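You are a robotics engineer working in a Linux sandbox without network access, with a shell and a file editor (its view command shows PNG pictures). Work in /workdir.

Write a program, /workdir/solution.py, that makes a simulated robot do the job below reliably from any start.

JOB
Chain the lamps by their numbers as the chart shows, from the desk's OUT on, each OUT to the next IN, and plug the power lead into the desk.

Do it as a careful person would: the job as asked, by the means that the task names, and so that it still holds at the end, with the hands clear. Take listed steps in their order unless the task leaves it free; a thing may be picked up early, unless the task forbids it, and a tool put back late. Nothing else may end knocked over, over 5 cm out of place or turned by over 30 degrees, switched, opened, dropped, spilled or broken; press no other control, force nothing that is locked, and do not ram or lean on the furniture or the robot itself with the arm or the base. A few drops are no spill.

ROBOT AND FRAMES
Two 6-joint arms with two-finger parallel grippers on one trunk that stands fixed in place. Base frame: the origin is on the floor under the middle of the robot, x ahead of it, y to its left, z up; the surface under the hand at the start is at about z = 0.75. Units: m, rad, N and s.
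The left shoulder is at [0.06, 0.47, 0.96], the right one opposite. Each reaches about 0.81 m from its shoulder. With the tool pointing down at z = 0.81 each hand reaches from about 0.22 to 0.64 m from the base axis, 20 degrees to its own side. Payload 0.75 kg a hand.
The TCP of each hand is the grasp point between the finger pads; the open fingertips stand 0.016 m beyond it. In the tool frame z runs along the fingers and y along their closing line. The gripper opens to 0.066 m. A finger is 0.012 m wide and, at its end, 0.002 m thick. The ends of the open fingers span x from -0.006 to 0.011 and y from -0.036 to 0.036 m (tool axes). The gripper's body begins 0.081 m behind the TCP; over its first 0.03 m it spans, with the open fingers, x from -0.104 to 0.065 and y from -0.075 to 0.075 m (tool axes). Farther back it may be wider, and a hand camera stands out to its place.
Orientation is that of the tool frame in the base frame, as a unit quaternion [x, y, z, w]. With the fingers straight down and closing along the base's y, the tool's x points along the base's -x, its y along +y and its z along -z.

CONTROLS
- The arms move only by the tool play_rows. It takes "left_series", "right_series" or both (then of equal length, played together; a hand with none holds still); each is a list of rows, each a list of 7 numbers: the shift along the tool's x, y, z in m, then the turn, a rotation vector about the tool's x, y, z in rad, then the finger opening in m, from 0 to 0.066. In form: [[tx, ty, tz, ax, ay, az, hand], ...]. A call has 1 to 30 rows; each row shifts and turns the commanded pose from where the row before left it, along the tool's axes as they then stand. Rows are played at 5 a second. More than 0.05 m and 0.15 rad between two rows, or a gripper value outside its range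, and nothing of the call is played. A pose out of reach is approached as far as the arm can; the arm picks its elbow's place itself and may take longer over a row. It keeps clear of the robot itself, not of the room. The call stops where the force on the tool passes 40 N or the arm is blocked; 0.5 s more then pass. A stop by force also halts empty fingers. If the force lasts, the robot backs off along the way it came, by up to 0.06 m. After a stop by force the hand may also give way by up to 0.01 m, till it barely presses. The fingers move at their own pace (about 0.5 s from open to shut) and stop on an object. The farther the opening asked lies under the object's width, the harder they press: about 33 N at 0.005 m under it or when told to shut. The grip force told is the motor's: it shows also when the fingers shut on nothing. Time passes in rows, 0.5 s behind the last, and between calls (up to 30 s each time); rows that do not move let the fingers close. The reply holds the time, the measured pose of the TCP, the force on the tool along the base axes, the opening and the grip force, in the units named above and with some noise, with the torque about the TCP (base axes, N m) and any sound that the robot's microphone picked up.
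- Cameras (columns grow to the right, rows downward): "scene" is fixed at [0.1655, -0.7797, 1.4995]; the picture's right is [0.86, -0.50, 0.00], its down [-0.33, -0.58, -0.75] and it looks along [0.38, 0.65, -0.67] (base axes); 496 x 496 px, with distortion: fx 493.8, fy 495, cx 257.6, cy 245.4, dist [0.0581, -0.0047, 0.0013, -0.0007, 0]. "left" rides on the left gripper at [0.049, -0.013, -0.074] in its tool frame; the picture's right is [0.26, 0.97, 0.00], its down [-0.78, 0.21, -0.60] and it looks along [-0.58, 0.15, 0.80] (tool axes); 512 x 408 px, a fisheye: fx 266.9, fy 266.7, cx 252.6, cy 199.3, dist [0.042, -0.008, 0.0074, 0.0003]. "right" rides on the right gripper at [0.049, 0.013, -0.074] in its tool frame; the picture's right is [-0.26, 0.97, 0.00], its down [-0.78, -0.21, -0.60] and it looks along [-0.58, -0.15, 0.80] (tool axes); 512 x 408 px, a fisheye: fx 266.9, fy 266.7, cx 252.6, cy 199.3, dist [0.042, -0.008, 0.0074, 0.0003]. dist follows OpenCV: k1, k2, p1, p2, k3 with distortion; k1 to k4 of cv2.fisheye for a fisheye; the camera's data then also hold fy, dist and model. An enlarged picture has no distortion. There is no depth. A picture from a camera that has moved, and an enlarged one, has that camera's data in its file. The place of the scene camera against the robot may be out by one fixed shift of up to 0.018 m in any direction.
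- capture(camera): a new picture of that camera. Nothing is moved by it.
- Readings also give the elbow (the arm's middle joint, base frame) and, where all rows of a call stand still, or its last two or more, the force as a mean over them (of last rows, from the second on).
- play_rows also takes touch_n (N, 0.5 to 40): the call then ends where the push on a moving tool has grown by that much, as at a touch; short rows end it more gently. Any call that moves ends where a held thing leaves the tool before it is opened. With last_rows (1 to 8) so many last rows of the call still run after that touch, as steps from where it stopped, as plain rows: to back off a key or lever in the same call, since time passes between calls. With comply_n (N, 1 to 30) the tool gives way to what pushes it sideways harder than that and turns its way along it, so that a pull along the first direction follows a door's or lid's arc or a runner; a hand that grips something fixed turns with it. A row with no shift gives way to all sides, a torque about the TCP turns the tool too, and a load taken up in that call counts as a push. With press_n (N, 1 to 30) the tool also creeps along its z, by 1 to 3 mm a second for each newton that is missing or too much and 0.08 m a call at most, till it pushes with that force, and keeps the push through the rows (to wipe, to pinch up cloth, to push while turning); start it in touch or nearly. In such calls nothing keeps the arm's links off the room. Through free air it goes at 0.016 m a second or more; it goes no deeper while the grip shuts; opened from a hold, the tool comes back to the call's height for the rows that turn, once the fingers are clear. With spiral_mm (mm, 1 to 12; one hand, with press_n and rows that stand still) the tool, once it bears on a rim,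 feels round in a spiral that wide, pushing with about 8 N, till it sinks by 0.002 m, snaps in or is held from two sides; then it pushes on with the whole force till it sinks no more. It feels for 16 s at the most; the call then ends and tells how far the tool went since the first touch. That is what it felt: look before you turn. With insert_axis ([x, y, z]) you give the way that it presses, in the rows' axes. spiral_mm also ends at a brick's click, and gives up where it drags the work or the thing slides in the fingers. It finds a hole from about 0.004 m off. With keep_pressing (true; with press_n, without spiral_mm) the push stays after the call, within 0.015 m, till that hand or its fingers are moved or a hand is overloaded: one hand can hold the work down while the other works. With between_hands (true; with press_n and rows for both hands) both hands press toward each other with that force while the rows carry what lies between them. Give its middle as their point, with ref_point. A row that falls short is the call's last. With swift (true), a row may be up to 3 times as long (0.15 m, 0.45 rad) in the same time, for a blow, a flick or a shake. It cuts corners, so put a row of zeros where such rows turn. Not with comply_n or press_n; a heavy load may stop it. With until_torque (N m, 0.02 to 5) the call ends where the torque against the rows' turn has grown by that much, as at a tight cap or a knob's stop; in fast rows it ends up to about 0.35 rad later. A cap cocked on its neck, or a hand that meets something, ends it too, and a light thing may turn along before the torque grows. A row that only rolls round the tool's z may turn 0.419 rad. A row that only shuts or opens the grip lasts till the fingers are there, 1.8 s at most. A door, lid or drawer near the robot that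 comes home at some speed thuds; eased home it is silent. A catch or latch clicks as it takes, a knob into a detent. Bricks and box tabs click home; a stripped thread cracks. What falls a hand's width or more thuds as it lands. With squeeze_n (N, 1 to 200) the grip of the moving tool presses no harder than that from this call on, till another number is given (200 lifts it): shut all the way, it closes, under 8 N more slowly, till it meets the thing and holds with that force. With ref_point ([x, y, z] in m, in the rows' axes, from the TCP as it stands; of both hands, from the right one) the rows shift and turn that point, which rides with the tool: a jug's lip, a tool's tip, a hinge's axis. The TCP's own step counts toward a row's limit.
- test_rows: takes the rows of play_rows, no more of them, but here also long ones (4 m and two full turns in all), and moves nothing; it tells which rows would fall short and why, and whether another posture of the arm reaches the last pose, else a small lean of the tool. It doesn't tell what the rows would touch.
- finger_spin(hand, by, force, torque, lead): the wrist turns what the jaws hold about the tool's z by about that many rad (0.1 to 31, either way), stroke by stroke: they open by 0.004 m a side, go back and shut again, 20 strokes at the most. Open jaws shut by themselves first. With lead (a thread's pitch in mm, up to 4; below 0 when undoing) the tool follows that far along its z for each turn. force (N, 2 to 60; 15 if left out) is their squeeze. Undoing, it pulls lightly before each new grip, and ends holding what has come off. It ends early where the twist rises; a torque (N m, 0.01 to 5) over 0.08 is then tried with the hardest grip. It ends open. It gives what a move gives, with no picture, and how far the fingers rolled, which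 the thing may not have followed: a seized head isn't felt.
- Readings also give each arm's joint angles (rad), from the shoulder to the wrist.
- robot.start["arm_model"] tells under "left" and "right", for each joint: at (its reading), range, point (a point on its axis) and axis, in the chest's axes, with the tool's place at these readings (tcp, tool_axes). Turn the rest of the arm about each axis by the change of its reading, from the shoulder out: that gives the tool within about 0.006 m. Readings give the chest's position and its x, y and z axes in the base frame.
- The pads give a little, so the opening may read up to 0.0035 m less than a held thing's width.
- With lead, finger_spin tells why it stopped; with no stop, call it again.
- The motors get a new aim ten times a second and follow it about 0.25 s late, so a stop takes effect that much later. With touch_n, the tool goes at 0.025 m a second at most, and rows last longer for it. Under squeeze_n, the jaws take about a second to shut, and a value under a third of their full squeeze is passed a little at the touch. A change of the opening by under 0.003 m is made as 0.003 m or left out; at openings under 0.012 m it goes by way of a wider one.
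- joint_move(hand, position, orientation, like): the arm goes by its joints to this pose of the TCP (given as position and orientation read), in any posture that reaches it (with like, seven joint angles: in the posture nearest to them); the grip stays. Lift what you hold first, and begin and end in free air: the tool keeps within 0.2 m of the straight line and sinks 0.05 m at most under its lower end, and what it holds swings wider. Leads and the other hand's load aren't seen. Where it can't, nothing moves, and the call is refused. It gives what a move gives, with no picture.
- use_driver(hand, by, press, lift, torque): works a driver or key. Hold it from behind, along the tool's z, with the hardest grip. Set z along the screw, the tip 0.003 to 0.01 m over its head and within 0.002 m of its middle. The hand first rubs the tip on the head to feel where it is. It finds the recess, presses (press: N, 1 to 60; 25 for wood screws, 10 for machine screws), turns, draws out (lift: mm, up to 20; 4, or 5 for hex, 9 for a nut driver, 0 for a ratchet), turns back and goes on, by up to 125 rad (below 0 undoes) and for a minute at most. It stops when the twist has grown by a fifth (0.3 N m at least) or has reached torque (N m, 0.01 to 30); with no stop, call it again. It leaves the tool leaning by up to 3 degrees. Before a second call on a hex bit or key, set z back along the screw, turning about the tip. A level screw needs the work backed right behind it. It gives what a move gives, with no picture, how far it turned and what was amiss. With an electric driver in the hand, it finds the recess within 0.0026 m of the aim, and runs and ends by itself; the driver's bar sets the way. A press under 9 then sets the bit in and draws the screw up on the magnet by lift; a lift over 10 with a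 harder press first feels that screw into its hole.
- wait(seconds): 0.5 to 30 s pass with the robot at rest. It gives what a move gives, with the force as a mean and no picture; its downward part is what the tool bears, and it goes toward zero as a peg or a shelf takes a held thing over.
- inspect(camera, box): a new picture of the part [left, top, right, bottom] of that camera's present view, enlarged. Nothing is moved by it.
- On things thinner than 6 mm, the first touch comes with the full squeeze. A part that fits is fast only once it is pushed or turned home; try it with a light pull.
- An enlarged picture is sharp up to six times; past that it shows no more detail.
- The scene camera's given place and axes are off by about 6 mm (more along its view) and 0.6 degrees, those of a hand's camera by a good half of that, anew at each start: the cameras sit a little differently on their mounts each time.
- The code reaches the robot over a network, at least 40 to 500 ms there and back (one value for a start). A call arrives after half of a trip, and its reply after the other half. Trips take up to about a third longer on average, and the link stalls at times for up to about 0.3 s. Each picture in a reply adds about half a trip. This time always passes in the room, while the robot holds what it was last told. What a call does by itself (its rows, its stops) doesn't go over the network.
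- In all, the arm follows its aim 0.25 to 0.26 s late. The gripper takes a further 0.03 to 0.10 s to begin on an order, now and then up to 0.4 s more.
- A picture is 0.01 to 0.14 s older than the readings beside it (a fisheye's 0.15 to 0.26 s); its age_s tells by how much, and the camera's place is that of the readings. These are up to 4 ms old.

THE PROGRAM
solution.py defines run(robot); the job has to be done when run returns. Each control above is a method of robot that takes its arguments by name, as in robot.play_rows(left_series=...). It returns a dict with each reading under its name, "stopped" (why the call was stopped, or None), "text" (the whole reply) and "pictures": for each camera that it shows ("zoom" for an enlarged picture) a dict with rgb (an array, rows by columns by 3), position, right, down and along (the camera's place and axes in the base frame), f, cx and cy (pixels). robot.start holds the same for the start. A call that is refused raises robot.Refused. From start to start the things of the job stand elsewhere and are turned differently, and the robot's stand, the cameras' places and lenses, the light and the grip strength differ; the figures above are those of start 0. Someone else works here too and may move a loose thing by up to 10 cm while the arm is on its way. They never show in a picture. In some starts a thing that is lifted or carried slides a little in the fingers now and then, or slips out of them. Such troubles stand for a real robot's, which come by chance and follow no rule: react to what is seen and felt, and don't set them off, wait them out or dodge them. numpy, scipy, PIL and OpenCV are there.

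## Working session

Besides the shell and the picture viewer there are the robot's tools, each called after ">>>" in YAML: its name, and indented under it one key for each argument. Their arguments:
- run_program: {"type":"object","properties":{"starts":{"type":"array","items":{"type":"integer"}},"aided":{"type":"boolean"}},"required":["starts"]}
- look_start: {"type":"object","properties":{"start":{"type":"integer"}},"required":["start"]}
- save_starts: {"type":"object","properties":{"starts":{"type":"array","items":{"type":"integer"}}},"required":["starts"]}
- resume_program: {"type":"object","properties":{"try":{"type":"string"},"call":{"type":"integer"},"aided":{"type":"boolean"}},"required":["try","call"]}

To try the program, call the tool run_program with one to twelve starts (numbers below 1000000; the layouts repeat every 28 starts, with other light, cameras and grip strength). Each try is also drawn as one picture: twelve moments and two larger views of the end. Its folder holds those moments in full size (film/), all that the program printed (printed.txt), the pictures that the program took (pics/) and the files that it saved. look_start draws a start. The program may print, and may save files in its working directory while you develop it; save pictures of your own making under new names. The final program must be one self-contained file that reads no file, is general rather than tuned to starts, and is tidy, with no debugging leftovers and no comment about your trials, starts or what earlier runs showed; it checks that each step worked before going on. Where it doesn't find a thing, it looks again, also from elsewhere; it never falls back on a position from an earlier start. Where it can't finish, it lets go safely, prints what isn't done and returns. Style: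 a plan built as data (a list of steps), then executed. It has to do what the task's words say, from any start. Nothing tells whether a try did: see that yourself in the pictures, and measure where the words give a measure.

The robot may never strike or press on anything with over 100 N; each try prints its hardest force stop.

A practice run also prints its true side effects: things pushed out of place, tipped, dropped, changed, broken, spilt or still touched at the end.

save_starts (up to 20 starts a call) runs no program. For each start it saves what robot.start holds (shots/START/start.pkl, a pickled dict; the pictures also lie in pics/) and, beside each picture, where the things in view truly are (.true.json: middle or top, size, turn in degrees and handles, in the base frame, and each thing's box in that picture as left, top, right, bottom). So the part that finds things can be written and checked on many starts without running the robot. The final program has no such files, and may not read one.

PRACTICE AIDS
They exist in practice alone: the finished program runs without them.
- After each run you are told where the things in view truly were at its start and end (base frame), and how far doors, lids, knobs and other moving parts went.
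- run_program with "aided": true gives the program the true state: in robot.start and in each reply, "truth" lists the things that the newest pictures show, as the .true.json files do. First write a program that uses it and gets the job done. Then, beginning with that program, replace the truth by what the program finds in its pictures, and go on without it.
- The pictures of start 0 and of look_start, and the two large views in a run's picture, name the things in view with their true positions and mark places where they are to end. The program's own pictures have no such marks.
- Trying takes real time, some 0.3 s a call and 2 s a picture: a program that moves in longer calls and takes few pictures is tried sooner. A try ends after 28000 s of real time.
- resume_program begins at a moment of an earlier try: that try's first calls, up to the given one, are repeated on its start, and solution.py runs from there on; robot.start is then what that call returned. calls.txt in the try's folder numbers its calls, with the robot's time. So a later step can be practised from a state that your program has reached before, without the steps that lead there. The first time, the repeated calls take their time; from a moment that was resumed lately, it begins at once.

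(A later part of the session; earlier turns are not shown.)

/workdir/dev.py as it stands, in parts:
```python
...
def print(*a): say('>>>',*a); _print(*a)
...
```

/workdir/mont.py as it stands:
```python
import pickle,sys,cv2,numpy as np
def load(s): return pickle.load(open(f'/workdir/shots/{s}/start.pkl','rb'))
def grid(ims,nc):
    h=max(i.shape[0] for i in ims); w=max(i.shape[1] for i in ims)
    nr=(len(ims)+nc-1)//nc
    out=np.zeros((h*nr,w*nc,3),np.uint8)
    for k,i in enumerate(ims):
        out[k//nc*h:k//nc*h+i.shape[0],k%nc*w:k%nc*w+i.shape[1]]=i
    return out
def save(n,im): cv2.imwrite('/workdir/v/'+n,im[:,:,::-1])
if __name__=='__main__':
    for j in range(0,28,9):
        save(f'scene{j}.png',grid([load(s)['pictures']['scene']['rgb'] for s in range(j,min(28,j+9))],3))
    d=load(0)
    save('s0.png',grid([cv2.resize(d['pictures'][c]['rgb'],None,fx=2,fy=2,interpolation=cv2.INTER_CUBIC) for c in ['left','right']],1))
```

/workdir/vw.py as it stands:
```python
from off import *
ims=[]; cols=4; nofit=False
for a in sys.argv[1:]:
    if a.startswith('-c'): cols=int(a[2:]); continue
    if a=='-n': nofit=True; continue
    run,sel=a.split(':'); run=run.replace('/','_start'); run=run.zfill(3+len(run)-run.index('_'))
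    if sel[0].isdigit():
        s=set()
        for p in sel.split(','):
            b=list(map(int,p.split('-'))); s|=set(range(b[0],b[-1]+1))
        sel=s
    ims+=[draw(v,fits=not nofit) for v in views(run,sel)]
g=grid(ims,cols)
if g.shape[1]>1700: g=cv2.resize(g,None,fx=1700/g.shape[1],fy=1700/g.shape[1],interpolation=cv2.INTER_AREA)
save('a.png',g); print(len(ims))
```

>>> run_program:
  starts: [12,13,14,15,16,17,18,19,20,21,22,23]

```text
start 12: the program ran to its end; ended at 659 s after 585 calls; force stops 0; side effects: none; picture: runs/021_start12/film.png
truly, at the start (base frame, m): yellow lead middle [0.373, 0.215, 0.753]; yellow plug middle [0.48, 0.207, 0.757], turned -109.0 degrees; yellow plug middle [0.461, 0.154, 0.757], turned -109.0 degrees; red lead middle [0.313, 0.12, 0.753]; red plug middle [0.42, 0.106, 0.757], turned -113.0 degrees; red plug middle [0.398, 0.054, 0.757], turned -113.0 degrees; white lead middle [0.357, -0.154, 0.755]; white plug middle [0.427, -0.083, 0.757], turned -64.0 degrees; white plug middle [0.474, -0.139, 0.757], turned -74.0 degrees; blue lead middle [0.314, -0.165, 0.753]; blue plug middle [0.415, -0.203, 0.758], turned -125.0 degrees; blue plug middle [0.382, -0.248, 0.757], turned -125.0 degrees; orange lead middle [0.363, -0.306, 0.753]; orange plug middle [0.468, -0.287, 0.757], turned -95.0 degrees; orange plug middle [0.464, -0.343, 0.757], turned -95.0 degrees; power lead middle [0.446, 0.354, 0.755]
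truly, at the end (base frame, m): yellow lead middle [0.444, 0.17, 0.762]; yellow plug middle [0.546, 0.209, 0.774], turned -90.0 degrees; yellow plug middle [0.546, 0.128, 0.774], turned -90.0 degrees; red lead middle [0.455, -0.029, 0.762]; red plug middle [0.546, 0.071, 0.774], turned -87.0 degrees; red plug middle [0.546, -0.129, 0.774], turned -93.0 degrees; white lead middle [0.452, -0.095, 0.764]; white plug middle [0.546, -0.001, 0.774], turned -88.0 degrees; white plug middle [0.546, -0.186, 0.774], turned -92.0 degrees; blue lead middle [0.456, -0.155, 0.763]; blue plug middle [0.546, -0.057, 0.774], turned -90.0 degrees; blue plug middle [0.546, -0.256, 0.774], turned -91.0 degrees; orange lead middle [0.444, -0.356, 0.762]; orange plug middle [0.546, -0.313, 0.774], turned -90.0 degrees; orange plug middle [0.546, -0.402, 0.774], turned -90.0 degrees; power lead middle [0.466, 0.329, 0.759]
lamp 2's OUT: the right arm didn't arrive (stopped in row 5 (right hand): the held thing left the tool; the commanded pose is now the measured one)
lamp 3's IN: the right arm didn't arrive (out of reach)

start 13: the program ran to its end; ended at 523 s after 522 calls; force stops 0; side effects: none; picture: runs/021_start13/film.png
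truly, at the start (base frame, m): yellow lead middle [0.355, 0.189, 0.753]; yellow plug middle [0.461, 0.176, 0.757], turned -112.0 degrees; yellow plug middle [0.44, 0.124, 0.757], turned -112.0 degrees; red lead middle [0.363, 0.013, 0.753]; red plug middle [0.469, -0.004, 0.757], turned -114.0 degrees; red plug middle [0.446, -0.055, 0.757], turned -114.0 degrees; white lead middle [0.41, -0.172, 0.753]; white plug middle [0.513, -0.146, 0.757], turned -91.0 degrees; white plug middle [0.513, -0.202, 0.757], turned -91.0 degrees; blue lead middle [0.305, -0.313, 0.754]; blue plug middle [0.389, -0.244, 0.757], turned -68.0 degrees; blue plug middle [0.406, -0.29, 0.758], turned -57.0 degrees; orange lead middle [0.36, -0.381, 0.756]; orange plug middle [0.462, -0.398, 0.757], turned -116.0 degrees; orange plug middle [0.445, -0.452, 0.757], turned -117.0 degrees; power lead middle [0.436, 0.294, 0.755]
truly, at the end (base frame, m): yellow lead middle [0.444, 0.118, 0.762]; yellow plug middle [0.546, 0.155, 0.774], turned -90.0 degrees; yellow plug middle [0.546, 0.079, 0.774], turned -90.0 degrees; red lead middle [0.455, -0.075, 0.764]; red plug middle [0.546, 0.022, 0.774], turned -89.0 degrees; red plug middle [0.546, -0.177, 0.774], turned -93.0 degrees; white lead middle [0.453, -0.144, 0.761]; white plug middle [0.546, -0.051, 0.774], turned -88.0 degrees; white plug middle [0.547, -0.234, 0.774], turned -90.0 degrees; blue lead middle [0.456, -0.213, 0.764]; blue plug middle [0.546, -0.107, 0.774], turned -89.0 degrees; blue plug middle [0.546, -0.306, 0.774], turned -91.0 degrees; orange lead middle [0.467, -0.356, 0.766]; orange plug middle [0.547, -0.362, 0.774], turned -90.0 degrees; orange plug middle [0.546, -0.439, 0.774], turned -91.0 degrees; power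 lead middle [0.466, 0.286, 0.759]

start 14: the program ran to its end; ended at 566 s after 478 calls; force stops 0; side effects: none; picture: runs/021_start14/film.png
truly, at the start (base frame, m): yellow lead middle [0.337, 0.176, 0.753]; yellow plug middle [0.441, 0.203, 0.757], turned -90.0 degrees; yellow plug middle [0.44, 0.147, 0.757], turned -90.0 degrees; red lead middle [0.337, 0.049, 0.755]; red plug middle [0.428, 0.088, 0.757], turned -69.0 degrees; red plug middle [0.448, 0.036, 0.757], turned -69.0 degrees; white lead middle [0.278, -0.002, 0.753]; white plug middle [0.383, 0.018, 0.757], turned -94.0 degrees; white plug middle [0.379, -0.038, 0.757], turned -94.0 degrees; blue lead middle [0.31, -0.207, 0.753]; blue plug middle [0.4, -0.149, 0.757], turned -70.0 degrees; blue plug middle [0.419, -0.202, 0.757], turned -75.0 degrees; orange lead middle [0.28, -0.28, 0.755]; orange plug middle [0.385, -0.274, 0.758], turned -104.0 degrees; orange plug middle [0.378, -0.33, 0.757], turned -103.0 degrees; power lead middle [0.394, 0.417, 0.755]
truly, at the end (base frame, m): yellow lead middle [0.394, 0.219, 0.762]; yellow plug middle [0.496, 0.256, 0.774], turned -90.0 degrees; yellow plug middle [0.496, 0.178, 0.774], turned -90.0 degrees; red lead middle [0.407, 0.029, 0.763]; red plug middle [0.496, 0.122, 0.774], turned -88.0 degrees; red plug middle [0.496, -0.078, 0.774], turned -91.0 degrees; white lead middle [0.403, -0.043, 0.762]; white plug middle [0.496, 0.05, 0.774], turned -89.0 degrees; white plug middle [0.496, -0.134, 0.774], turned -90.0 degrees; blue lead middle [0.405, -0.105, 0.766]; blue plug middle [0.496, -0.006, 0.774], turned -90.0 degrees; blue plug middle [0.496, -0.207, 0.774], turned -91.0 degrees; orange lead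 middle [0.394, -0.297, 0.763]; orange plug middle [0.496, -0.263, 0.774], turned -90.0 degrees; orange plug middle [0.496, -0.333, 0.774], turned -91.0 degrees; power lead middle [0.416, 0.379, 0.759]

start 15: the program ran to its end; ended at 78 s after 71 calls; force stops 0; side effects: none; picture: runs/021_start15/film.png
truly, at the start (base frame, m): yellow lead middle [0.279, 0.227, 0.753]; yellow plug middle [0.386, 0.233, 0.757], turned -102.0 degrees; yellow plug middle [0.374, 0.178, 0.757], turned -102.0 degrees; red lead middle [0.24, 0.001, 0.753]; red plug middle [0.32, 0.072, 0.757], turned -64.0 degrees; red plug middle [0.345, 0.022, 0.757], turned -64.0 degrees; white lead middle [0.247, -0.108, 0.753]; white plug middle [0.354, -0.098, 0.757], turned -99.0 degrees; white plug middle [0.345, -0.153, 0.757], turned -99.0 degrees; blue lead middle [0.275, -0.26, 0.753]; blue plug middle [0.377, -0.226, 0.757], turned -87.0 degrees; blue plug middle [0.38, -0.282, 0.757], turned -87.0 degrees; orange lead middle [0.287, -0.421, 0.753]; orange plug middle [0.379, -0.367, 0.757], turned -75.0 degrees; orange plug middle [0.394, -0.421, 0.757], turned -75.0 degrees; power lead middle [0.339, 0.36, 0.755]
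truly, at the end (base frame, m): yellow lead middle [0.279, 0.227, 0.753]; yellow plug middle [0.386, 0.233, 0.757], turned -102.0 degrees; yellow plug middle [0.374, 0.178, 0.757], turned -102.0 degrees; red lead middle [0.24, 0.001, 0.753]; red plug middle [0.32, 0.072, 0.757], turned -64.0 degrees; red plug middle [0.345, 0.022, 0.757], turned -64.0 degrees; white lead middle [0.247, -0.108, 0.753]; white plug middle [0.354, -0.098, 0.757], turned -99.0 degrees; white plug middle [0.345, -0.153, 0.757], turned -99.0 degrees; blue lead middle [0.275, -0.26, 0.753]; blue plug middle [0.377, -0.226, 0.757], turned -87.0 degrees; blue plug middle [0.38, -0.282, 0.757], turned -87.0 degrees; orange lead middle [0.287, -0.421, 0.753]; orange plug middle [0.379, -0.367, 0.757], turned -75.0 degrees; orange plug middle [0.394, -0.421, 0.757], turned -75.0 degrees; power lead middle [0.339, 0.36, 0.755]
Stopped: 5 lamps and no desk are seen. Not plugged: any socket.

start 16: the program ran to its end; ended at 362 s after 366 calls; force stops 0; side effects: none; picture: runs/021_start16/film.png
truly, at the start (base frame, m): yellow lead middle [0.302, 0.261, 0.753]; yellow plug middle [0.407, 0.283, 0.757], turned -94.0 degrees; yellow plug middle [0.403, 0.227, 0.757], turned -94.0 degrees; red lead middle [0.362, 0.089, 0.753]; red plug middle [0.465, 0.118, 0.757], turned -90.0 degrees; red plug middle [0.466, 0.062, 0.757], turned -90.0 degrees; white lead middle [0.321, -0.11, 0.754]; white plug middle [0.393, -0.031, 0.757], turned -56.0 degrees; white plug middle [0.421, -0.072, 0.757], turned -55.0 degrees; blue lead middle [0.286, -0.16, 0.754]; blue plug middle [0.392, -0.149, 0.758], turned -101.0 degrees; blue plug middle [0.385, -0.206, 0.757], turned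 -99.0 degrees; orange lead middle [0.292, -0.376, 0.753]; orange plug middle [0.371, -0.303, 0.757], turned -63.0 degrees; orange plug middle [0.397, -0.353, 0.757], turned -63.0 degrees; power lead middle [0.386, 0.409, 0.755]
truly, at the end (base frame, m): yellow lead middle [0.371, 0.256, 0.759]; yellow plug middle [0.438, 0.302, 0.757], turned -86.0 degrees; yellow plug middle [0.496, 0.259, 0.774], turned -90.0 degrees; red lead middle [0.362, 0.089, 0.753]; red plug middle [0.465, 0.118, 0.757], turned -90.0 degrees; red plug middle [0.466, 0.062, 0.757], turned -90.0 degrees; white lead middle [0.321, -0.11, 0.754]; white plug middle [0.393, -0.031, 0.757], turned -56.0 degrees; white plug middle [0.421, -0.072, 0.757], turned -55.0 degrees; blue lead middle [0.286, -0.16, 0.754]; blue plug middle [0.392, -0.149, 0.758], turned -101.0 degrees; blue plug middle [0.385, -0.206, 0.757], turned -99.0 degrees; orange lead middle [0.292, -0.376, 0.753]; orange plug middle [0.371, -0.303, 0.757], turned -63.0 degrees; orange plug middle [0.397, -0.353, 0.757], turned -63.0 degrees; power lead middle [0.386, 0.409, 0.755]
the desk's OUT: the yellow plug isn't where it was seen
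the desk's OUT: the yellow plug isn't where it was seen
the desk's OUT: the yellow plug isn't where it was seen
the desk's OUT: the yellow plug isn't where it was seen
the desk's OUT: the yellow plug isn't where it was seen
the desk's OUT: the yellow plug isn't where it was seen
the desk's OUT: the yellow plug isn't where it was seen
the desk's OUT: the yellow plug isn't where it was seen
the desk's OUT: the yellow plug isn't where it was seen
the desk's OUT: the yellow plug isn't where it was seen
the desk's OUT: the yellow plug isn't where it was seen
the desk's OUT: the yellow plug isn't where it was seen
lamp 1's IN: the yellow plug isn't where it was seen
lamp 1's IN: the yellow plug isn't where it was seen
lamp 1's IN: the yellow plug isn't where it was seen
lamp 1's IN: the yellow plug isn't where it was seen
lamp 1's IN: the yellow plug isn't where it was seen
lamp 1's IN: the yellow plug isn't where it was seen
lamp 1's IN: the yellow plug isn't where it was seen
lamp 1's IN: the yellow plug isn't where it was seen
lamp 1's IN: the yellow plug isn't where it was seen
lamp 1's IN: the yellow plug isn't where it was seen
lamp 1's IN: the yellow plug isn't where it was seen
lamp 1's IN: the yellow plug isn't where it was seen
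lamp 1's IN: the yellow plug isn't where it was seen
lamp 1's IN: the yellow plug isn't where it was seen
Stopped: lamp 1's IN couldn't be plugged. Not plugged: lamp 1's IN, lamp 1's OUT, lamp 2's IN, lamp 2's OUT, lamp 3's IN, lamp 3's OUT, lamp 4's IN, lamp 4's OUT, lamp 5's IN, the desk's power socket.

start 17: the program ran to its end; ended at 811 s after 582 calls; force stops 0; side effects: none; picture: runs/021_start17/film.png
truly, at the start (base frame, m): yellow lead middle [0.367, 0.136, 0.753]; yellow plug middle [0.47, 0.166, 0.757], turned -89.0 degrees; yellow plug middle [0.471, 0.11, 0.757], turned -89.0 degrees; red lead middle [0.339, -0.063, 0.753]; red plug middle [0.414, 0.014, 0.757], turned -59.0 degrees; red plug middle [0.442, -0.034, 0.757], turned -59.0 degrees; white lead middle [0.352, -0.193, 0.753]; white plug middle [0.439, -0.131, 0.757], turned -69.0 degrees; white plug middle [0.459, -0.183, 0.757], turned -69.0 degrees; blue lead middle [0.366, -0.324, 0.753]; blue plug middle [0.45, -0.256, 0.757], turned -66.0 degrees; blue plug middle [0.471, -0.307, 0.757], turned -65.0 degrees; orange lead middle [0.301, -0.414, 0.753]; orange plug middle [0.403, -0.397, 0.757], turned -94.0 degrees; orange plug middle [0.405, -0.433, 0.757], turned -89.0 degrees; power lead middle [0.449, 0.306, 0.755]
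truly, at the end (base frame, m): yellow lead middle [0.444, 0.123, 0.761]; yellow plug middle [0.546, 0.166, 0.774], turned -90.0 degrees; yellow plug middle [0.546, 0.078, 0.774], turned -90.0 degrees; red lead middle [0.455, -0.079, 0.762]; red plug middle [0.546, 0.021, 0.774], turned -87.0 degrees; red plug middle [0.546, -0.178, 0.774], turned -92.0 degrees; white lead middle [0.453, -0.143, 0.763]; white plug middle [0.546, -0.051, 0.774], turned -89.0 degrees; white plug middle [0.546, -0.234, 0.774], turned -91.0 degrees; blue lead middle [0.455, -0.205, 0.764]; blue plug middle [0.546, -0.306, 0.774], turned -92.0 degrees; orange lead middle [0.444, -0.405, 0.762]; orange plug middle [0.546, -0.362, 0.774], turned -90.0 degrees; orange plug middle [0.546, -0.448, 0.774], turned -90.0 degrees; power lead middle [0.466, 0.283, 0.759]; black plug middle [0.545, 0.236, 0.774], turned -90.0 degrees

start 18: the program ran to its end; ended at 594 s after 545 calls; force stops 0; side effects: none; picture: runs/021_start18/film.png
truly, at the start (base frame, m): yellow lead middle [0.336, 0.122, 0.753]; yellow plug middle [0.438, 0.154, 0.757], turned -87.0 degrees; yellow plug middle [0.441, 0.098, 0.757], turned -87.0 degrees; red lead middle [0.301, -0.035, 0.753]; red plug middle [0.375, 0.041, 0.757], turned -60.0 degrees; red plug middle [0.405, -0.007, 0.757], turned -59.0 degrees; white lead middle [0.283, -0.081, 0.755]; white plug middle [0.389, -0.069, 0.758], turned -97.0 degrees; white plug middle [0.381, -0.126, 0.757], turned -101.0 degrees; blue lead middle [0.28, -0.226, 0.753]; blue plug middle [0.382, -0.192, 0.757], turned -87.0 degrees; blue plug middle [0.385, -0.248, 0.757], turned -87.0 degrees; orange lead middle [0.308, -0.425,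 0.753]; orange plug middle [0.392, -0.359, 0.757], turned -67.0 degrees; orange plug middle [0.414, -0.41, 0.757], turned -67.0 degrees; power lead middle [0.385, 0.357, 0.755]
truly, at the end (base frame, m): yellow lead middle [0.394, 0.168, 0.762]; yellow plug middle [0.496, 0.205, 0.774], turned -90.0 degrees; yellow plug middle [0.496, 0.128, 0.774], turned -90.0 degrees; red lead middle [0.406, -0.027, 0.762]; red plug middle [0.496, 0.072, 0.774], turned -89.0 degrees; red plug middle [0.496, -0.127, 0.774], turned -91.0 degrees; white lead middle [0.403, -0.092, 0.762]; white plug middle [0.496, -0.001, 0.774], turned -89.0 degrees; blue lead middle [0.405, -0.155, 0.764]; orange lead middle [0.394, -0.349, 0.763]; orange plug middle [0.496, -0.313, 0.774], turned -90.0 degrees; orange plug middle [0.496, -0.384, 0.774], turned -90.0 degrees; power lead middle [0.416, 0.334, 0.759]; black plug middle [0.494, 0.275, 0.774], turned -90.0 degrees; number five lamp middle [0.557, -0.412, 0.824], turned -90.0 degrees; number four lamp middle [0.557, -0.284, 0.823], turned -90.0 degrees
lamp 3's IN: the white plug isn't seen in the fingers
lamp 3's IN: the white plug isn't seen in the fingers

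start 19: the program ran to its end; ended at 540 s after 500 calls; force stops 0; side effects: none; picture: runs/021_start19/film.png
truly, at the start (base frame, m): yellow lead middle [0.353, 0.08, 0.753]; yellow plug middle [0.431, 0.153, 0.757], turned -62.0 degrees; yellow plug middle [0.458, 0.104, 0.757], turned -62.0 degrees; red lead middle [0.363, -0.027, 0.753]; red plug middle [0.464, 0.009, 0.757], turned -86.0 degrees; red plug middle [0.468, -0.047, 0.757], turned -86.0 degrees; white lead middle [0.41, -0.149, 0.753]; white plug middle [0.511, -0.116, 0.757], turned -87.0 degrees; white plug middle [0.514, -0.172, 0.757], turned -87.0 degrees; blue lead middle [0.331, -0.249, 0.753]; blue plug middle [0.433, -0.214, 0.757], turned -86.0 degrees; blue plug middle [0.436, -0.27, 0.757], turned -86.0 degrees; orange lead middle [0.326, -0.429, 0.753]; orange plug middle [0.41, -0.363, 0.757], turned -67.0 degrees; orange plug middle [0.432, -0.414, 0.757], turned -67.0 degrees; power lead middle [0.445, 0.281, 0.755]
truly, at the end (base frame, m): yellow lead middle [0.444, 0.118, 0.762]; yellow plug middle [0.546, 0.156, 0.774], turned -90.0 degrees; yellow plug middle [0.546, 0.078, 0.774], turned -90.0 degrees; red lead middle [0.456, -0.077, 0.764]; red plug middle [0.546, 0.022, 0.774], turned -89.0 degrees; red plug middle [0.547, -0.178, 0.774], turned -90.0 degrees; white lead middle [0.453, -0.143, 0.762]; white plug middle [0.546, -0.051, 0.774], turned -90.0 degrees; white plug middle [0.547, -0.234, 0.774], turned -90.0 degrees; blue lead middle [0.455, -0.204, 0.766]; blue plug middle [0.547, -0.106, 0.774], turned -90.0 degrees; blue plug middle [0.546, -0.305, 0.774], turned -91.0 degrees; orange lead middle [0.444, -0.397, 0.763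]; orange plug middle [0.546, -0.361, 0.774], turned -90.0 degrees; orange plug middle [0.546, -0.434, 0.774], turned -90.0 degrees; power lead middle [0.466, 0.286, 0.759]

start 20: the program ran to its end; ended at 713 s after 505 calls; force stops 0; side effects: none; picture: runs/021_start20/film.png
truly, at the start (base frame, m): yellow lead middle [0.307, 0.14, 0.753]; yellow plug middle [0.414, 0.132, 0.757], turned -110.0 degrees; yellow plug middle [0.395, 0.079, 0.757], turned -110.0 degrees; red lead middle [0.304, -0.055, 0.753]; red plug middle [0.395, 0.001, 0.757], turned -76.0 degrees; red plug middle [0.411, -0.053, 0.757], turned -74.0 degrees; white lead middle [0.299, -0.101, 0.756]; white plug middle [0.399, -0.14, 0.758], turned -128.0 degrees; white plug middle [0.364, -0.185, 0.757], turned -125.0 degrees; blue lead middle [0.36, -0.318, 0.753]; blue plug middle [0.427, -0.234, 0.757], turned -54.0 degrees; blue plug middle [0.46, -0.279, 0.757], turned -54.0 degrees; orange lead middle [0.236, -0.444, 0.752]; orange plug middle [0.323, -0.383, 0.757], turned -71.0 degrees; orange plug middle [0.342, -0.435, 0.757], turned -70.0 degrees; power lead middle [0.396, 0.296, 0.755]
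truly, at the end (base frame, m): yellow lead middle [0.394, 0.118, 0.762]; yellow plug middle [0.496, 0.156, 0.774], turned -90.0 degrees; yellow plug middle [0.496, 0.078, 0.774], turned -90.0 degrees; red lead middle [0.406, -0.078, 0.762]; red plug middle [0.496, 0.022, 0.774], turned -88.0 degrees; red plug middle [0.496, -0.178, 0.774], turned -91.0 degrees; white lead middle [0.402, -0.142, 0.762]; white plug middle [0.496, -0.051, 0.774], turned -90.0 degrees; white plug middle [0.496, -0.234, 0.773], turned -92.0 degrees; blue lead middle [0.405, -0.205, 0.764]; blue plug middle [0.496, -0.107, 0.774], turned -90.0 degrees; blue plug middle [0.496, -0.306, 0.774], turned -91.0 degrees; orange lead middle [0.394, -0.397, 0.762]; orange plug middle [0.496, -0.362, 0.774], turned -90.0 degrees; orange plug middle [0.496, -0.434, 0.774], turned -90.0 degrees; power lead middle [0.416, 0.286, 0.759]

start 21: the program ran to its end; ended at 659 s after 570 calls; force stops 0; side effects: none; picture: runs/021_start21/film.png
truly, at the start (base frame, m): yellow lead middle [0.323, 0.077, 0.753]; yellow plug middle [0.43, 0.08, 0.757], turned -104.0 degrees; yellow plug middle [0.417, 0.025, 0.757], turned -104.0 degrees; red lead middle [0.29, -0.062, 0.753]; red plug middle [0.396, -0.043, 0.757], turned -95.0 degrees; red plug middle [0.391, -0.099, 0.757], turned -95.0 degrees; white lead middle [0.339, -0.228, 0.755]; white plug middle [0.414, -0.152, 0.757], turned -59.0 degrees; white plug middle [0.442, -0.2, 0.757], turned -59.0 degrees; blue lead middle [0.294, -0.259, 0.754]; blue plug middle [0.397, -0.288, 0.758], turned -121.0 degrees; blue plug middle [0.369, -0.338, 0.757], turned -121.0 degrees; orange lead middle [0.24, -0.404, 0.752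]; orange plug middle [0.347, -0.394, 0.757], turned -100.0 degrees; orange plug middle [0.337, -0.449, 0.757], turned -100.0 degrees; power lead middle [0.404, 0.223, 0.755]
truly, at the end (base frame, m): yellow lead middle [0.394, 0.068, 0.762]; yellow plug middle [0.496, 0.105, 0.774], turned -90.0 degrees; yellow plug middle [0.496, 0.028, 0.774], turned -90.0 degrees; red lead middle [0.406, -0.127, 0.763]; red plug middle [0.496, -0.028, 0.774], turned -90.0 degrees; red plug middle [0.496, -0.228, 0.774], turned -91.0 degrees; white lead middle [0.403, -0.193, 0.763]; white plug middle [0.496, -0.101, 0.774], turned -89.0 degrees; white plug middle [0.496, -0.284, 0.774], turned -91.0 degrees; blue lead middle [0.405, -0.254, 0.763]; blue plug middle [0.496, -0.354, 0.774], turned -92.0 degrees; orange lead middle [0.393, -0.448, 0.762]; orange plug middle [0.495, -0.411, 0.774], turned -90.0 degrees; orange plug middle [0.495, -0.487, 0.774], turned -90.0 degrees; power lead middle [0.417, 0.237, 0.759]; black plug middle [0.495, 0.175, 0.774], turned -90.0 degrees

start 22: the program ran to its end; ended at 556 s after 525 calls; force stops 0; side effects: none; picture: runs/021_start22/film.png
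truly, at the start (base frame, m): yellow lead middle [0.385, 0.016, 0.753]; yellow plug middle [0.478, 0.069, 0.757], turned -76.0 degrees; yellow plug middle [0.492, 0.014, 0.757], turned -76.0 degrees; red lead middle [0.351, -0.091, 0.753]; red plug middle [0.458, -0.1, 0.757], turned -110.0 degrees; red plug middle [0.439, -0.153, 0.757], turned -110.0 degrees; white lead middle [0.353, -0.253, 0.753]; white plug middle [0.458, -0.236, 0.757], turned -96.0 degrees; white plug middle [0.453, -0.292, 0.757], turned -96.0 degrees; blue lead middle [0.392, -0.4, 0.753]; blue plug middle [0.487, -0.348, 0.757], turned -76.0 degrees; blue plug middle [0.5, -0.403, 0.757], turned -76.0 degrees; orange lead middle [0.348, -0.558, 0.753]; orange plug middle [0.436, -0.497, 0.757], turned -70.0 degrees; orange plug middle [0.455, -0.549, 0.757], turned -70.0 degrees; power lead middle [0.443, 0.204, 0.755]
truly, at the end (base frame, m): yellow lead middle [0.444, 0.017, 0.762]; yellow plug middle [0.546, 0.055, 0.774], turned -90.0 degrees; yellow plug middle [0.546, -0.022, 0.774], turned -90.0 degrees; red lead middle [0.455, -0.176, 0.762]; red plug middle [0.546, -0.079, 0.774], turned -90.0 degrees; red plug middle [0.546, -0.277, 0.774], turned -93.0 degrees; white lead middle [0.453, -0.243, 0.762]; white plug middle [0.546, -0.151, 0.774], turned -89.0 degrees; white plug middle [0.546, -0.334, 0.774], turned -91.0 degrees; blue lead middle [0.455, -0.305, 0.763]; blue plug middle [0.546, -0.207, 0.774], turned -89.0 degrees; blue plug middle [0.546, -0.406, 0.774], turned -91.0 degrees; orange lead middle [0.444, -0.502, 0.762]; orange plug middle [0.546, -0.462, 0.774], turned -90.0 degrees; orange plug middle [0.546, -0.544, 0.774], turned -90.0 degrees; power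 lead middle [0.466, 0.179, 0.759]
lamp 3's IN: the white plug isn't seen in the fingers
lamp 3's IN: the white plug isn't seen in the fingers

start 23: the program ran to its end; ended at 687 s after 479 calls; force stops 0; side effects: none; picture: runs/021_start23/film.png
truly, at the start (base frame, m): yellow lead middle [0.277, 0.09, 0.753]; yellow plug middle [0.361, 0.157, 0.757], turned -67.0 degrees; yellow plug middle [0.383, 0.106, 0.757], turned -67.0 degrees; red lead middle [0.257, -0.044, 0.753]; red plug middle [0.323, 0.041, 0.757], turned -53.0 degrees; red plug middle [0.357, -0.004, 0.757], turned -53.0 degrees; white lead middle [0.268, -0.201, 0.753]; white plug middle [0.35, -0.132, 0.757], turned -65.0 degrees; white plug middle [0.374, -0.183, 0.757], turned -65.0 degrees; blue lead middle [0.25, -0.301, 0.753]; blue plug middle [0.336, -0.236, 0.757], turned -68.0 degrees; blue plug middle [0.357, -0.288, 0.757], turned -68.0 degrees; orange lead middle [0.287, -0.453, 0.753]; orange plug middle [0.388, -0.419, 0.757], turned -87.0 degrees; orange plug middle [0.391, -0.475, 0.757], turned -87.0 degrees; power lead middle [0.337, 0.313, 0.755]
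truly, at the end (base frame, m): yellow lead middle [0.344, 0.118, 0.762]; yellow plug middle [0.446, 0.155, 0.774], turned -90.0 degrees; yellow plug middle [0.446, 0.079, 0.774], turned -90.0 degrees; red lead middle [0.356, -0.078, 0.762]; red plug middle [0.446, 0.022, 0.774], turned -89.0 degrees; red plug middle [0.446, -0.179, 0.774], turned -92.0 degrees; white lead middle [0.353, -0.143, 0.762]; white plug middle [0.446, -0.051, 0.774], turned -90.0 degrees; white plug middle [0.446, -0.235, 0.774], turned -92.0 degrees; blue lead middle [0.354, -0.204, 0.764]; blue plug middle [0.446, -0.107, 0.774], turned -89.0 degrees; blue plug middle [0.446, -0.305, 0.774], turned -93.0 degrees; orange lead middle [0.344, -0.398, 0.762]; orange plug middle [0.446, -0.362, 0.774], turned -90.0 degrees; orange plug middle [0.446, -0.434, 0.774], turned -90.0 degrees; power lead middle [0.366, 0.279, 0.759]
```

```bash
cd /workdir; cat runs/021_start15/trace.txt | cut -c1-160; python3 vw.py 21/15:1-71 -c6
```

```text
   4     6 fingers True   -0.3   -1.6   -7.1 |   0.1   0.0  -0.3
   8    10 lamps 1 1 [385.6  34.2 886.6]
  10    12 lamps 2 2 [392.9 142.  892.9]
  12    14 lamps 1 2 [387.  251.  894.9]
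  14    16 lamps 0 2 [388.7 358.5 892.6]
  17    20 fingers True   -4.9   -0.0   -7.8 |   0.0   0.1  -0.1
  19    22 lamps 3 3 [378.5 -26.9 889.2]
  21    24 lamps 2 3 [ 382.  -134.9  893.3]
  23    25 lamps 1 4 [ 375.2 -252.   893.4]
  25    27 lamps 2 5 [ 374.4 -358.3  894.4]
  27    29 lamps 0 5 [ 373.8 -465.6  884.4]
  29    30 lamps 0 5 [ 376.4 -575.   886.7]
  32    35 lamps 2 5 [361.2  82.6 898.9]
  34    37 lamps 1 5 [368.9 189.7 902.6]
  36    39 lamps 0 5 [366.  298.8 907.1]
  39    44 lamps 0 5 [362.4 -81.2 899. ]
  41    45 lamps 1 5 [ 363.9 -192.2  901.3]
  43    47 lamps 1 5 [ 363.1 -299.   900.2]
  45    49 lamps 2 5 [ 365.7 -405.3  899.7]
  47    50 lamps 0 5 [ 362.4 -511.2  897. ]
  50    55 lamps 2 5 [395.1  49.1 908.7]
  52    57 lamps 1 5 [392.2 156.5 910.4]
  54    59 lamps 0 5 [391.2 270.6 915.2]
  56    61 lamps 0 5 [393.6 378.  911.8]
  59    66 lamps 3 5 [392.2 -48.5 907.5]
  61    67 lamps 3 5 [ 393.1 -159.7  912.2]
  63    69 lamps 3 5 [ 395.  -269.1  913.2]
  65    71 lamps 2 5 [ 393.3 -377.5  913.9]
  67    73 lamps 1 5 [ 396.1 -487.1  906.4]
  69    75 lamps 0 5 [ 391.9 -592.5  906.2]
  69    75 False  449.0   98.3  750.0 |   0.0   0.0   0.2 [2.69 1.65 1.53 0.96 1.27] [ 67.02 237.04]
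  69    75 False  449.5  -29.1  750.0 |   0.0   0.0   0.3 [1.3  1.66 2.05 1.22 1.54] [ 52.33 188.68]
  69    75 False  450.1 -157.0  750.0 |   0.0   0.0   0.1 [1.09 1.69 1.32 0.75 0.88] [ 42.37 156.01]
  69    75 False  450.8 -284.8  750.0 |   0.0   0.0   0.2 [0.9  0.82 1.06 1.73 0.82] [ 53.51 195.4 ]
  69    75 False  449.4 -410.3  750.0 |   0.0   0.0  -2.1 [0.69 0.73 1.11 0.75 1.43] [ 41.99 151.33]
  69    75 >>> Stopped: 5 lamps and no desk are seen. Not plugged: any socket.
31
```

View /workdir/v/a.png

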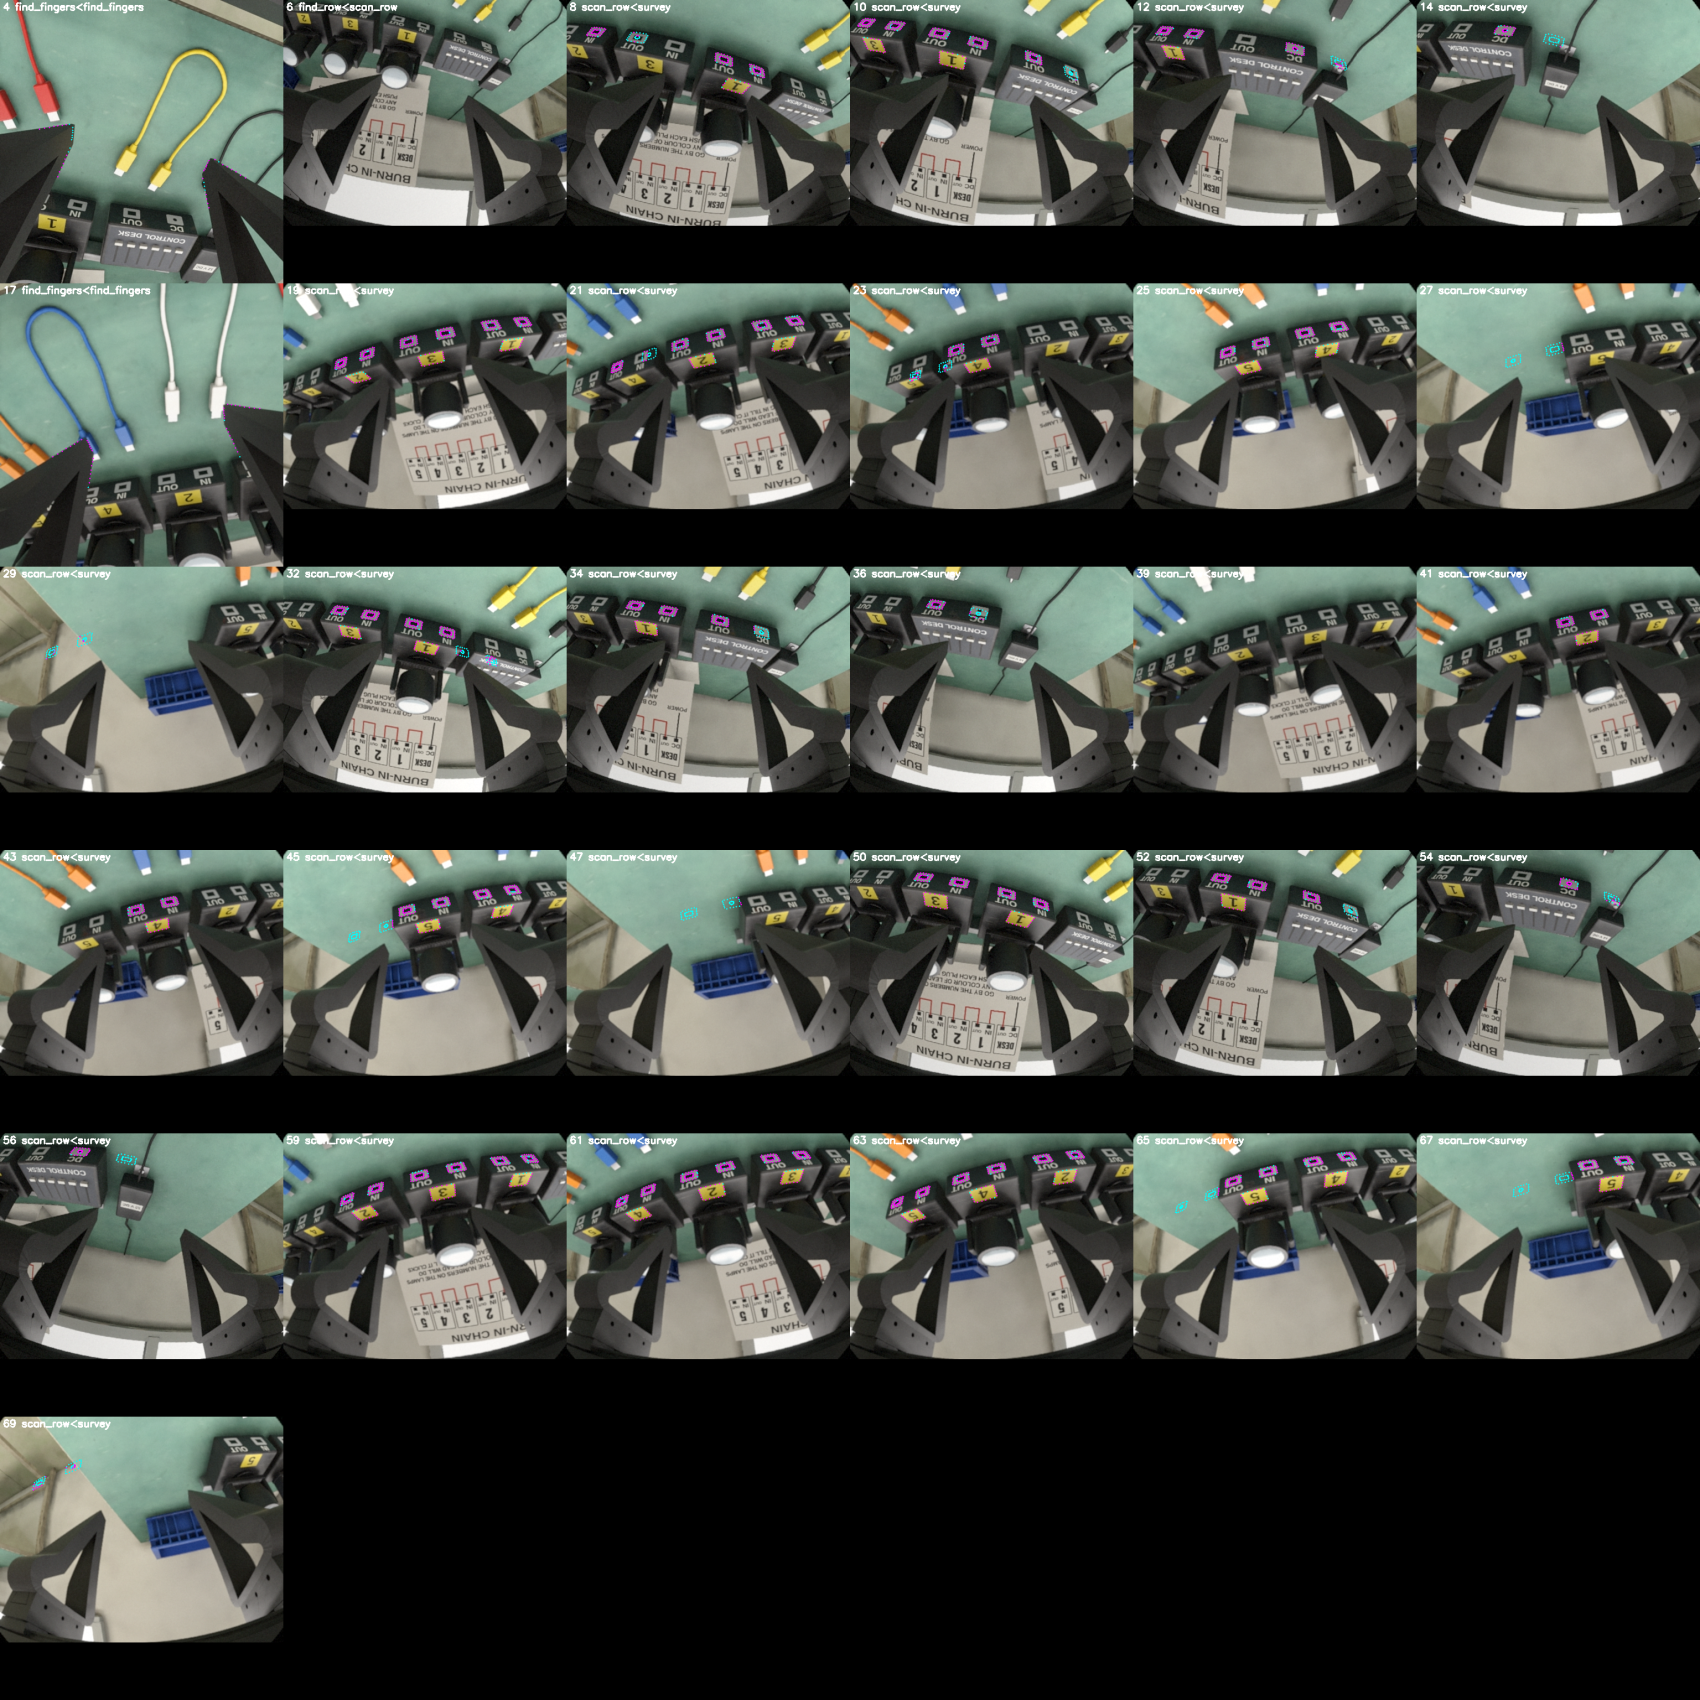

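```bash
cd /workdir && cat off.py; ls shots/15 shots/15/pics; python3 - <<'E'
import json,glob
for s in range(28):
    fs=glob.glob(f'shots/{s}/pics/*.true.json')
    seen={}
    for f in fs:
        d=json.load(open(f))
        for t in (d if isinstance(d,list) else d.get('things',d)):
            if isinstance(t,dict) and ('desk' in t.get('name','') or 'lamp' in t.get('name','')):
                seen[t['name']]=t
    if s==15: print(seen)
    print(s,[(k[:12],t.get('middle'),t.get('turn')) for k,t in seen.items() if 'desk' in k])
E
python3 vw.py 21/15:10,12,34,36 -c2
```

```text
import glob,pickle,sys,os
exec(''.join(open(f).read() for f in sorted(glob.glob('/workdir/src/*.py'))))
from mont import grid,save
np.set_printoptions(suppress=True,linewidth=200,precision=2)
def mm(v): return np.round(np.asarray(v)*1000,1)
def six(v): return '%6.1f %6.1f %6.1f | %5.1f %5.1f %5.1f'%(*(v[:3]*1000),*(v[3:]/DEG))
def p6(T): return six(between(np.eye(4),T))
def unview(d):
    v=View.__new__(View); v.__dict__.update(d); v.rgb=v.rgb.astype(np.float32); v.grey=v.rgb.mean(2); return v
def logs(run,tag=None):
    out=[]
    with open(f'/workdir/runs/{run}/log.pkl','rb') as f:
        while True:
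            try: e=pickle.load(f)
            except EOFError: break
            if tag is None or e['tag'] in tag.split(','):
                if 'view' in e: e['view']=unview(e['view'])
                out.append(e)
    return out
def show(v,pts=(),k=1,gamma=1,col=(255,0,255)):
    im=(255*(v.rgb/255)**gamma).astype(np.uint8)
    if k!=1: im=cv2.resize(im,None,fx=k,fy=k,interpolation=cv2.INTER_CUBIC)
    if v.blocked is not None:
        for c in cv2.findContours(v.blocked,cv2.RETR_LIST,cv2.CHAIN_APPROX_NONE)[0]: cv2.polylines(im,[(c*k).astype(np.int32)],True,(0,200,255))
    for P in pts:
        for u in v.project(np.atleast_2d(P)):
            if abs(u).max()<3000: cv2.circle(im,tuple(((u+.5)*k-.5).round().astype(int)),1,col,-1)
    return im

def reblock(v,gap,margin=.7*MM):
    v.blocked=np.zeros(v.grey.shape,np.uint8)
    for side in(1,-1): v.blocked|=v.outline(place(v.tool,finger_body(gap,side,70*MM,margin)))

def raw(run):
    out=[]
    with open(f'/workdir/runs/{run}/log.pkl','rb') as f:
        while True:
            try: out.append(pickle.load(f))
            except EOFError: return out
def getview(run,e,L=None):
    fs=sorted([f for f in glob.glob(f'/workdir/runs/{run}/pics/*.png') if not os.path.basename(f).startswith('000')],key=lambda f:int(os.path.basename(f).split('_')[0]))[e['k']:]
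    v=View.__new__(View); v.__dict__.update({k:e[k] for k in('size','focal','centre','fisheye','pose','joints','tool')})
    v.rgb=cv2.imread(fs[0])[:,:,::-1].astype(np.float32); v.grey=v.rgb.mean(2); reblock(v,e['gap']); v.n=e['call']; v.gap=e['gap']; v.hand=e['hand']; v.who=e['who']
    return v
def views(run,sel=None):
    L=raw(run)
    for k,e in enumerate([e for e in L if e['tag']=='view']): e['k']=k
    for e in L:
        if e['tag']=='view' and (sel is None or (e['call'] in sel if not isinstance(sel,str) else sel in e['who'])):
            v=getview(run,e); v.fits=[f for f in L if f['tag']=='fit' and f['n']==e['call']]; v.follows=[f for f in L if f['tag']=='follow' and f['n']==e['call']]
            v.sees=[f for f in L if f['tag']=='see' and f['call']==e['call']]
            yield v
def draw(v,gamma=.75,fits=True):
    im=(255*(v.rgb/255)**gamma).astype(np.uint8).copy()
    F=v.fits if fits else []
    F=[f for i,f in enumerate(F) if i==len(F)-1 or np.linalg.norm(F[i+1]['pose'][:3,3]-f['pose'][:3,3])>.007]
    for f in F:
        n=min(len(f['px']),len(f['agree']))
        for u,a,s in zip(f['px'][:n],f['agree'],f['vis']):
            if s and abs(u).max()<3000: cv2.circle(im,tuple(u.round().astype(int)),1,(255,0,255) if a else (0,255,255),-1)
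    cv2.putText(im,f'{v.n} {v.who}',(5,18),0,.6,(255,255,255),2)
    return im
shots/15:
pics
start.pkl

shots/15/pics:
000_left.json
000_left.png
000_left.true.json
000_right.json
000_right.png
000_right.true.json
000_scene.json
000_scene.png
000_scene.true.json
0 []
1 []
2 []
3 []
4 []
5 []
6 []
7 []
8 []
9 []
10 []
11 []
12 []
13 []
14 []
{}
15 []
16 []
17 []
18 []
19 []
20 []
21 []
22 []
23 []
24 []
25 []
26 []
27 []
4
```

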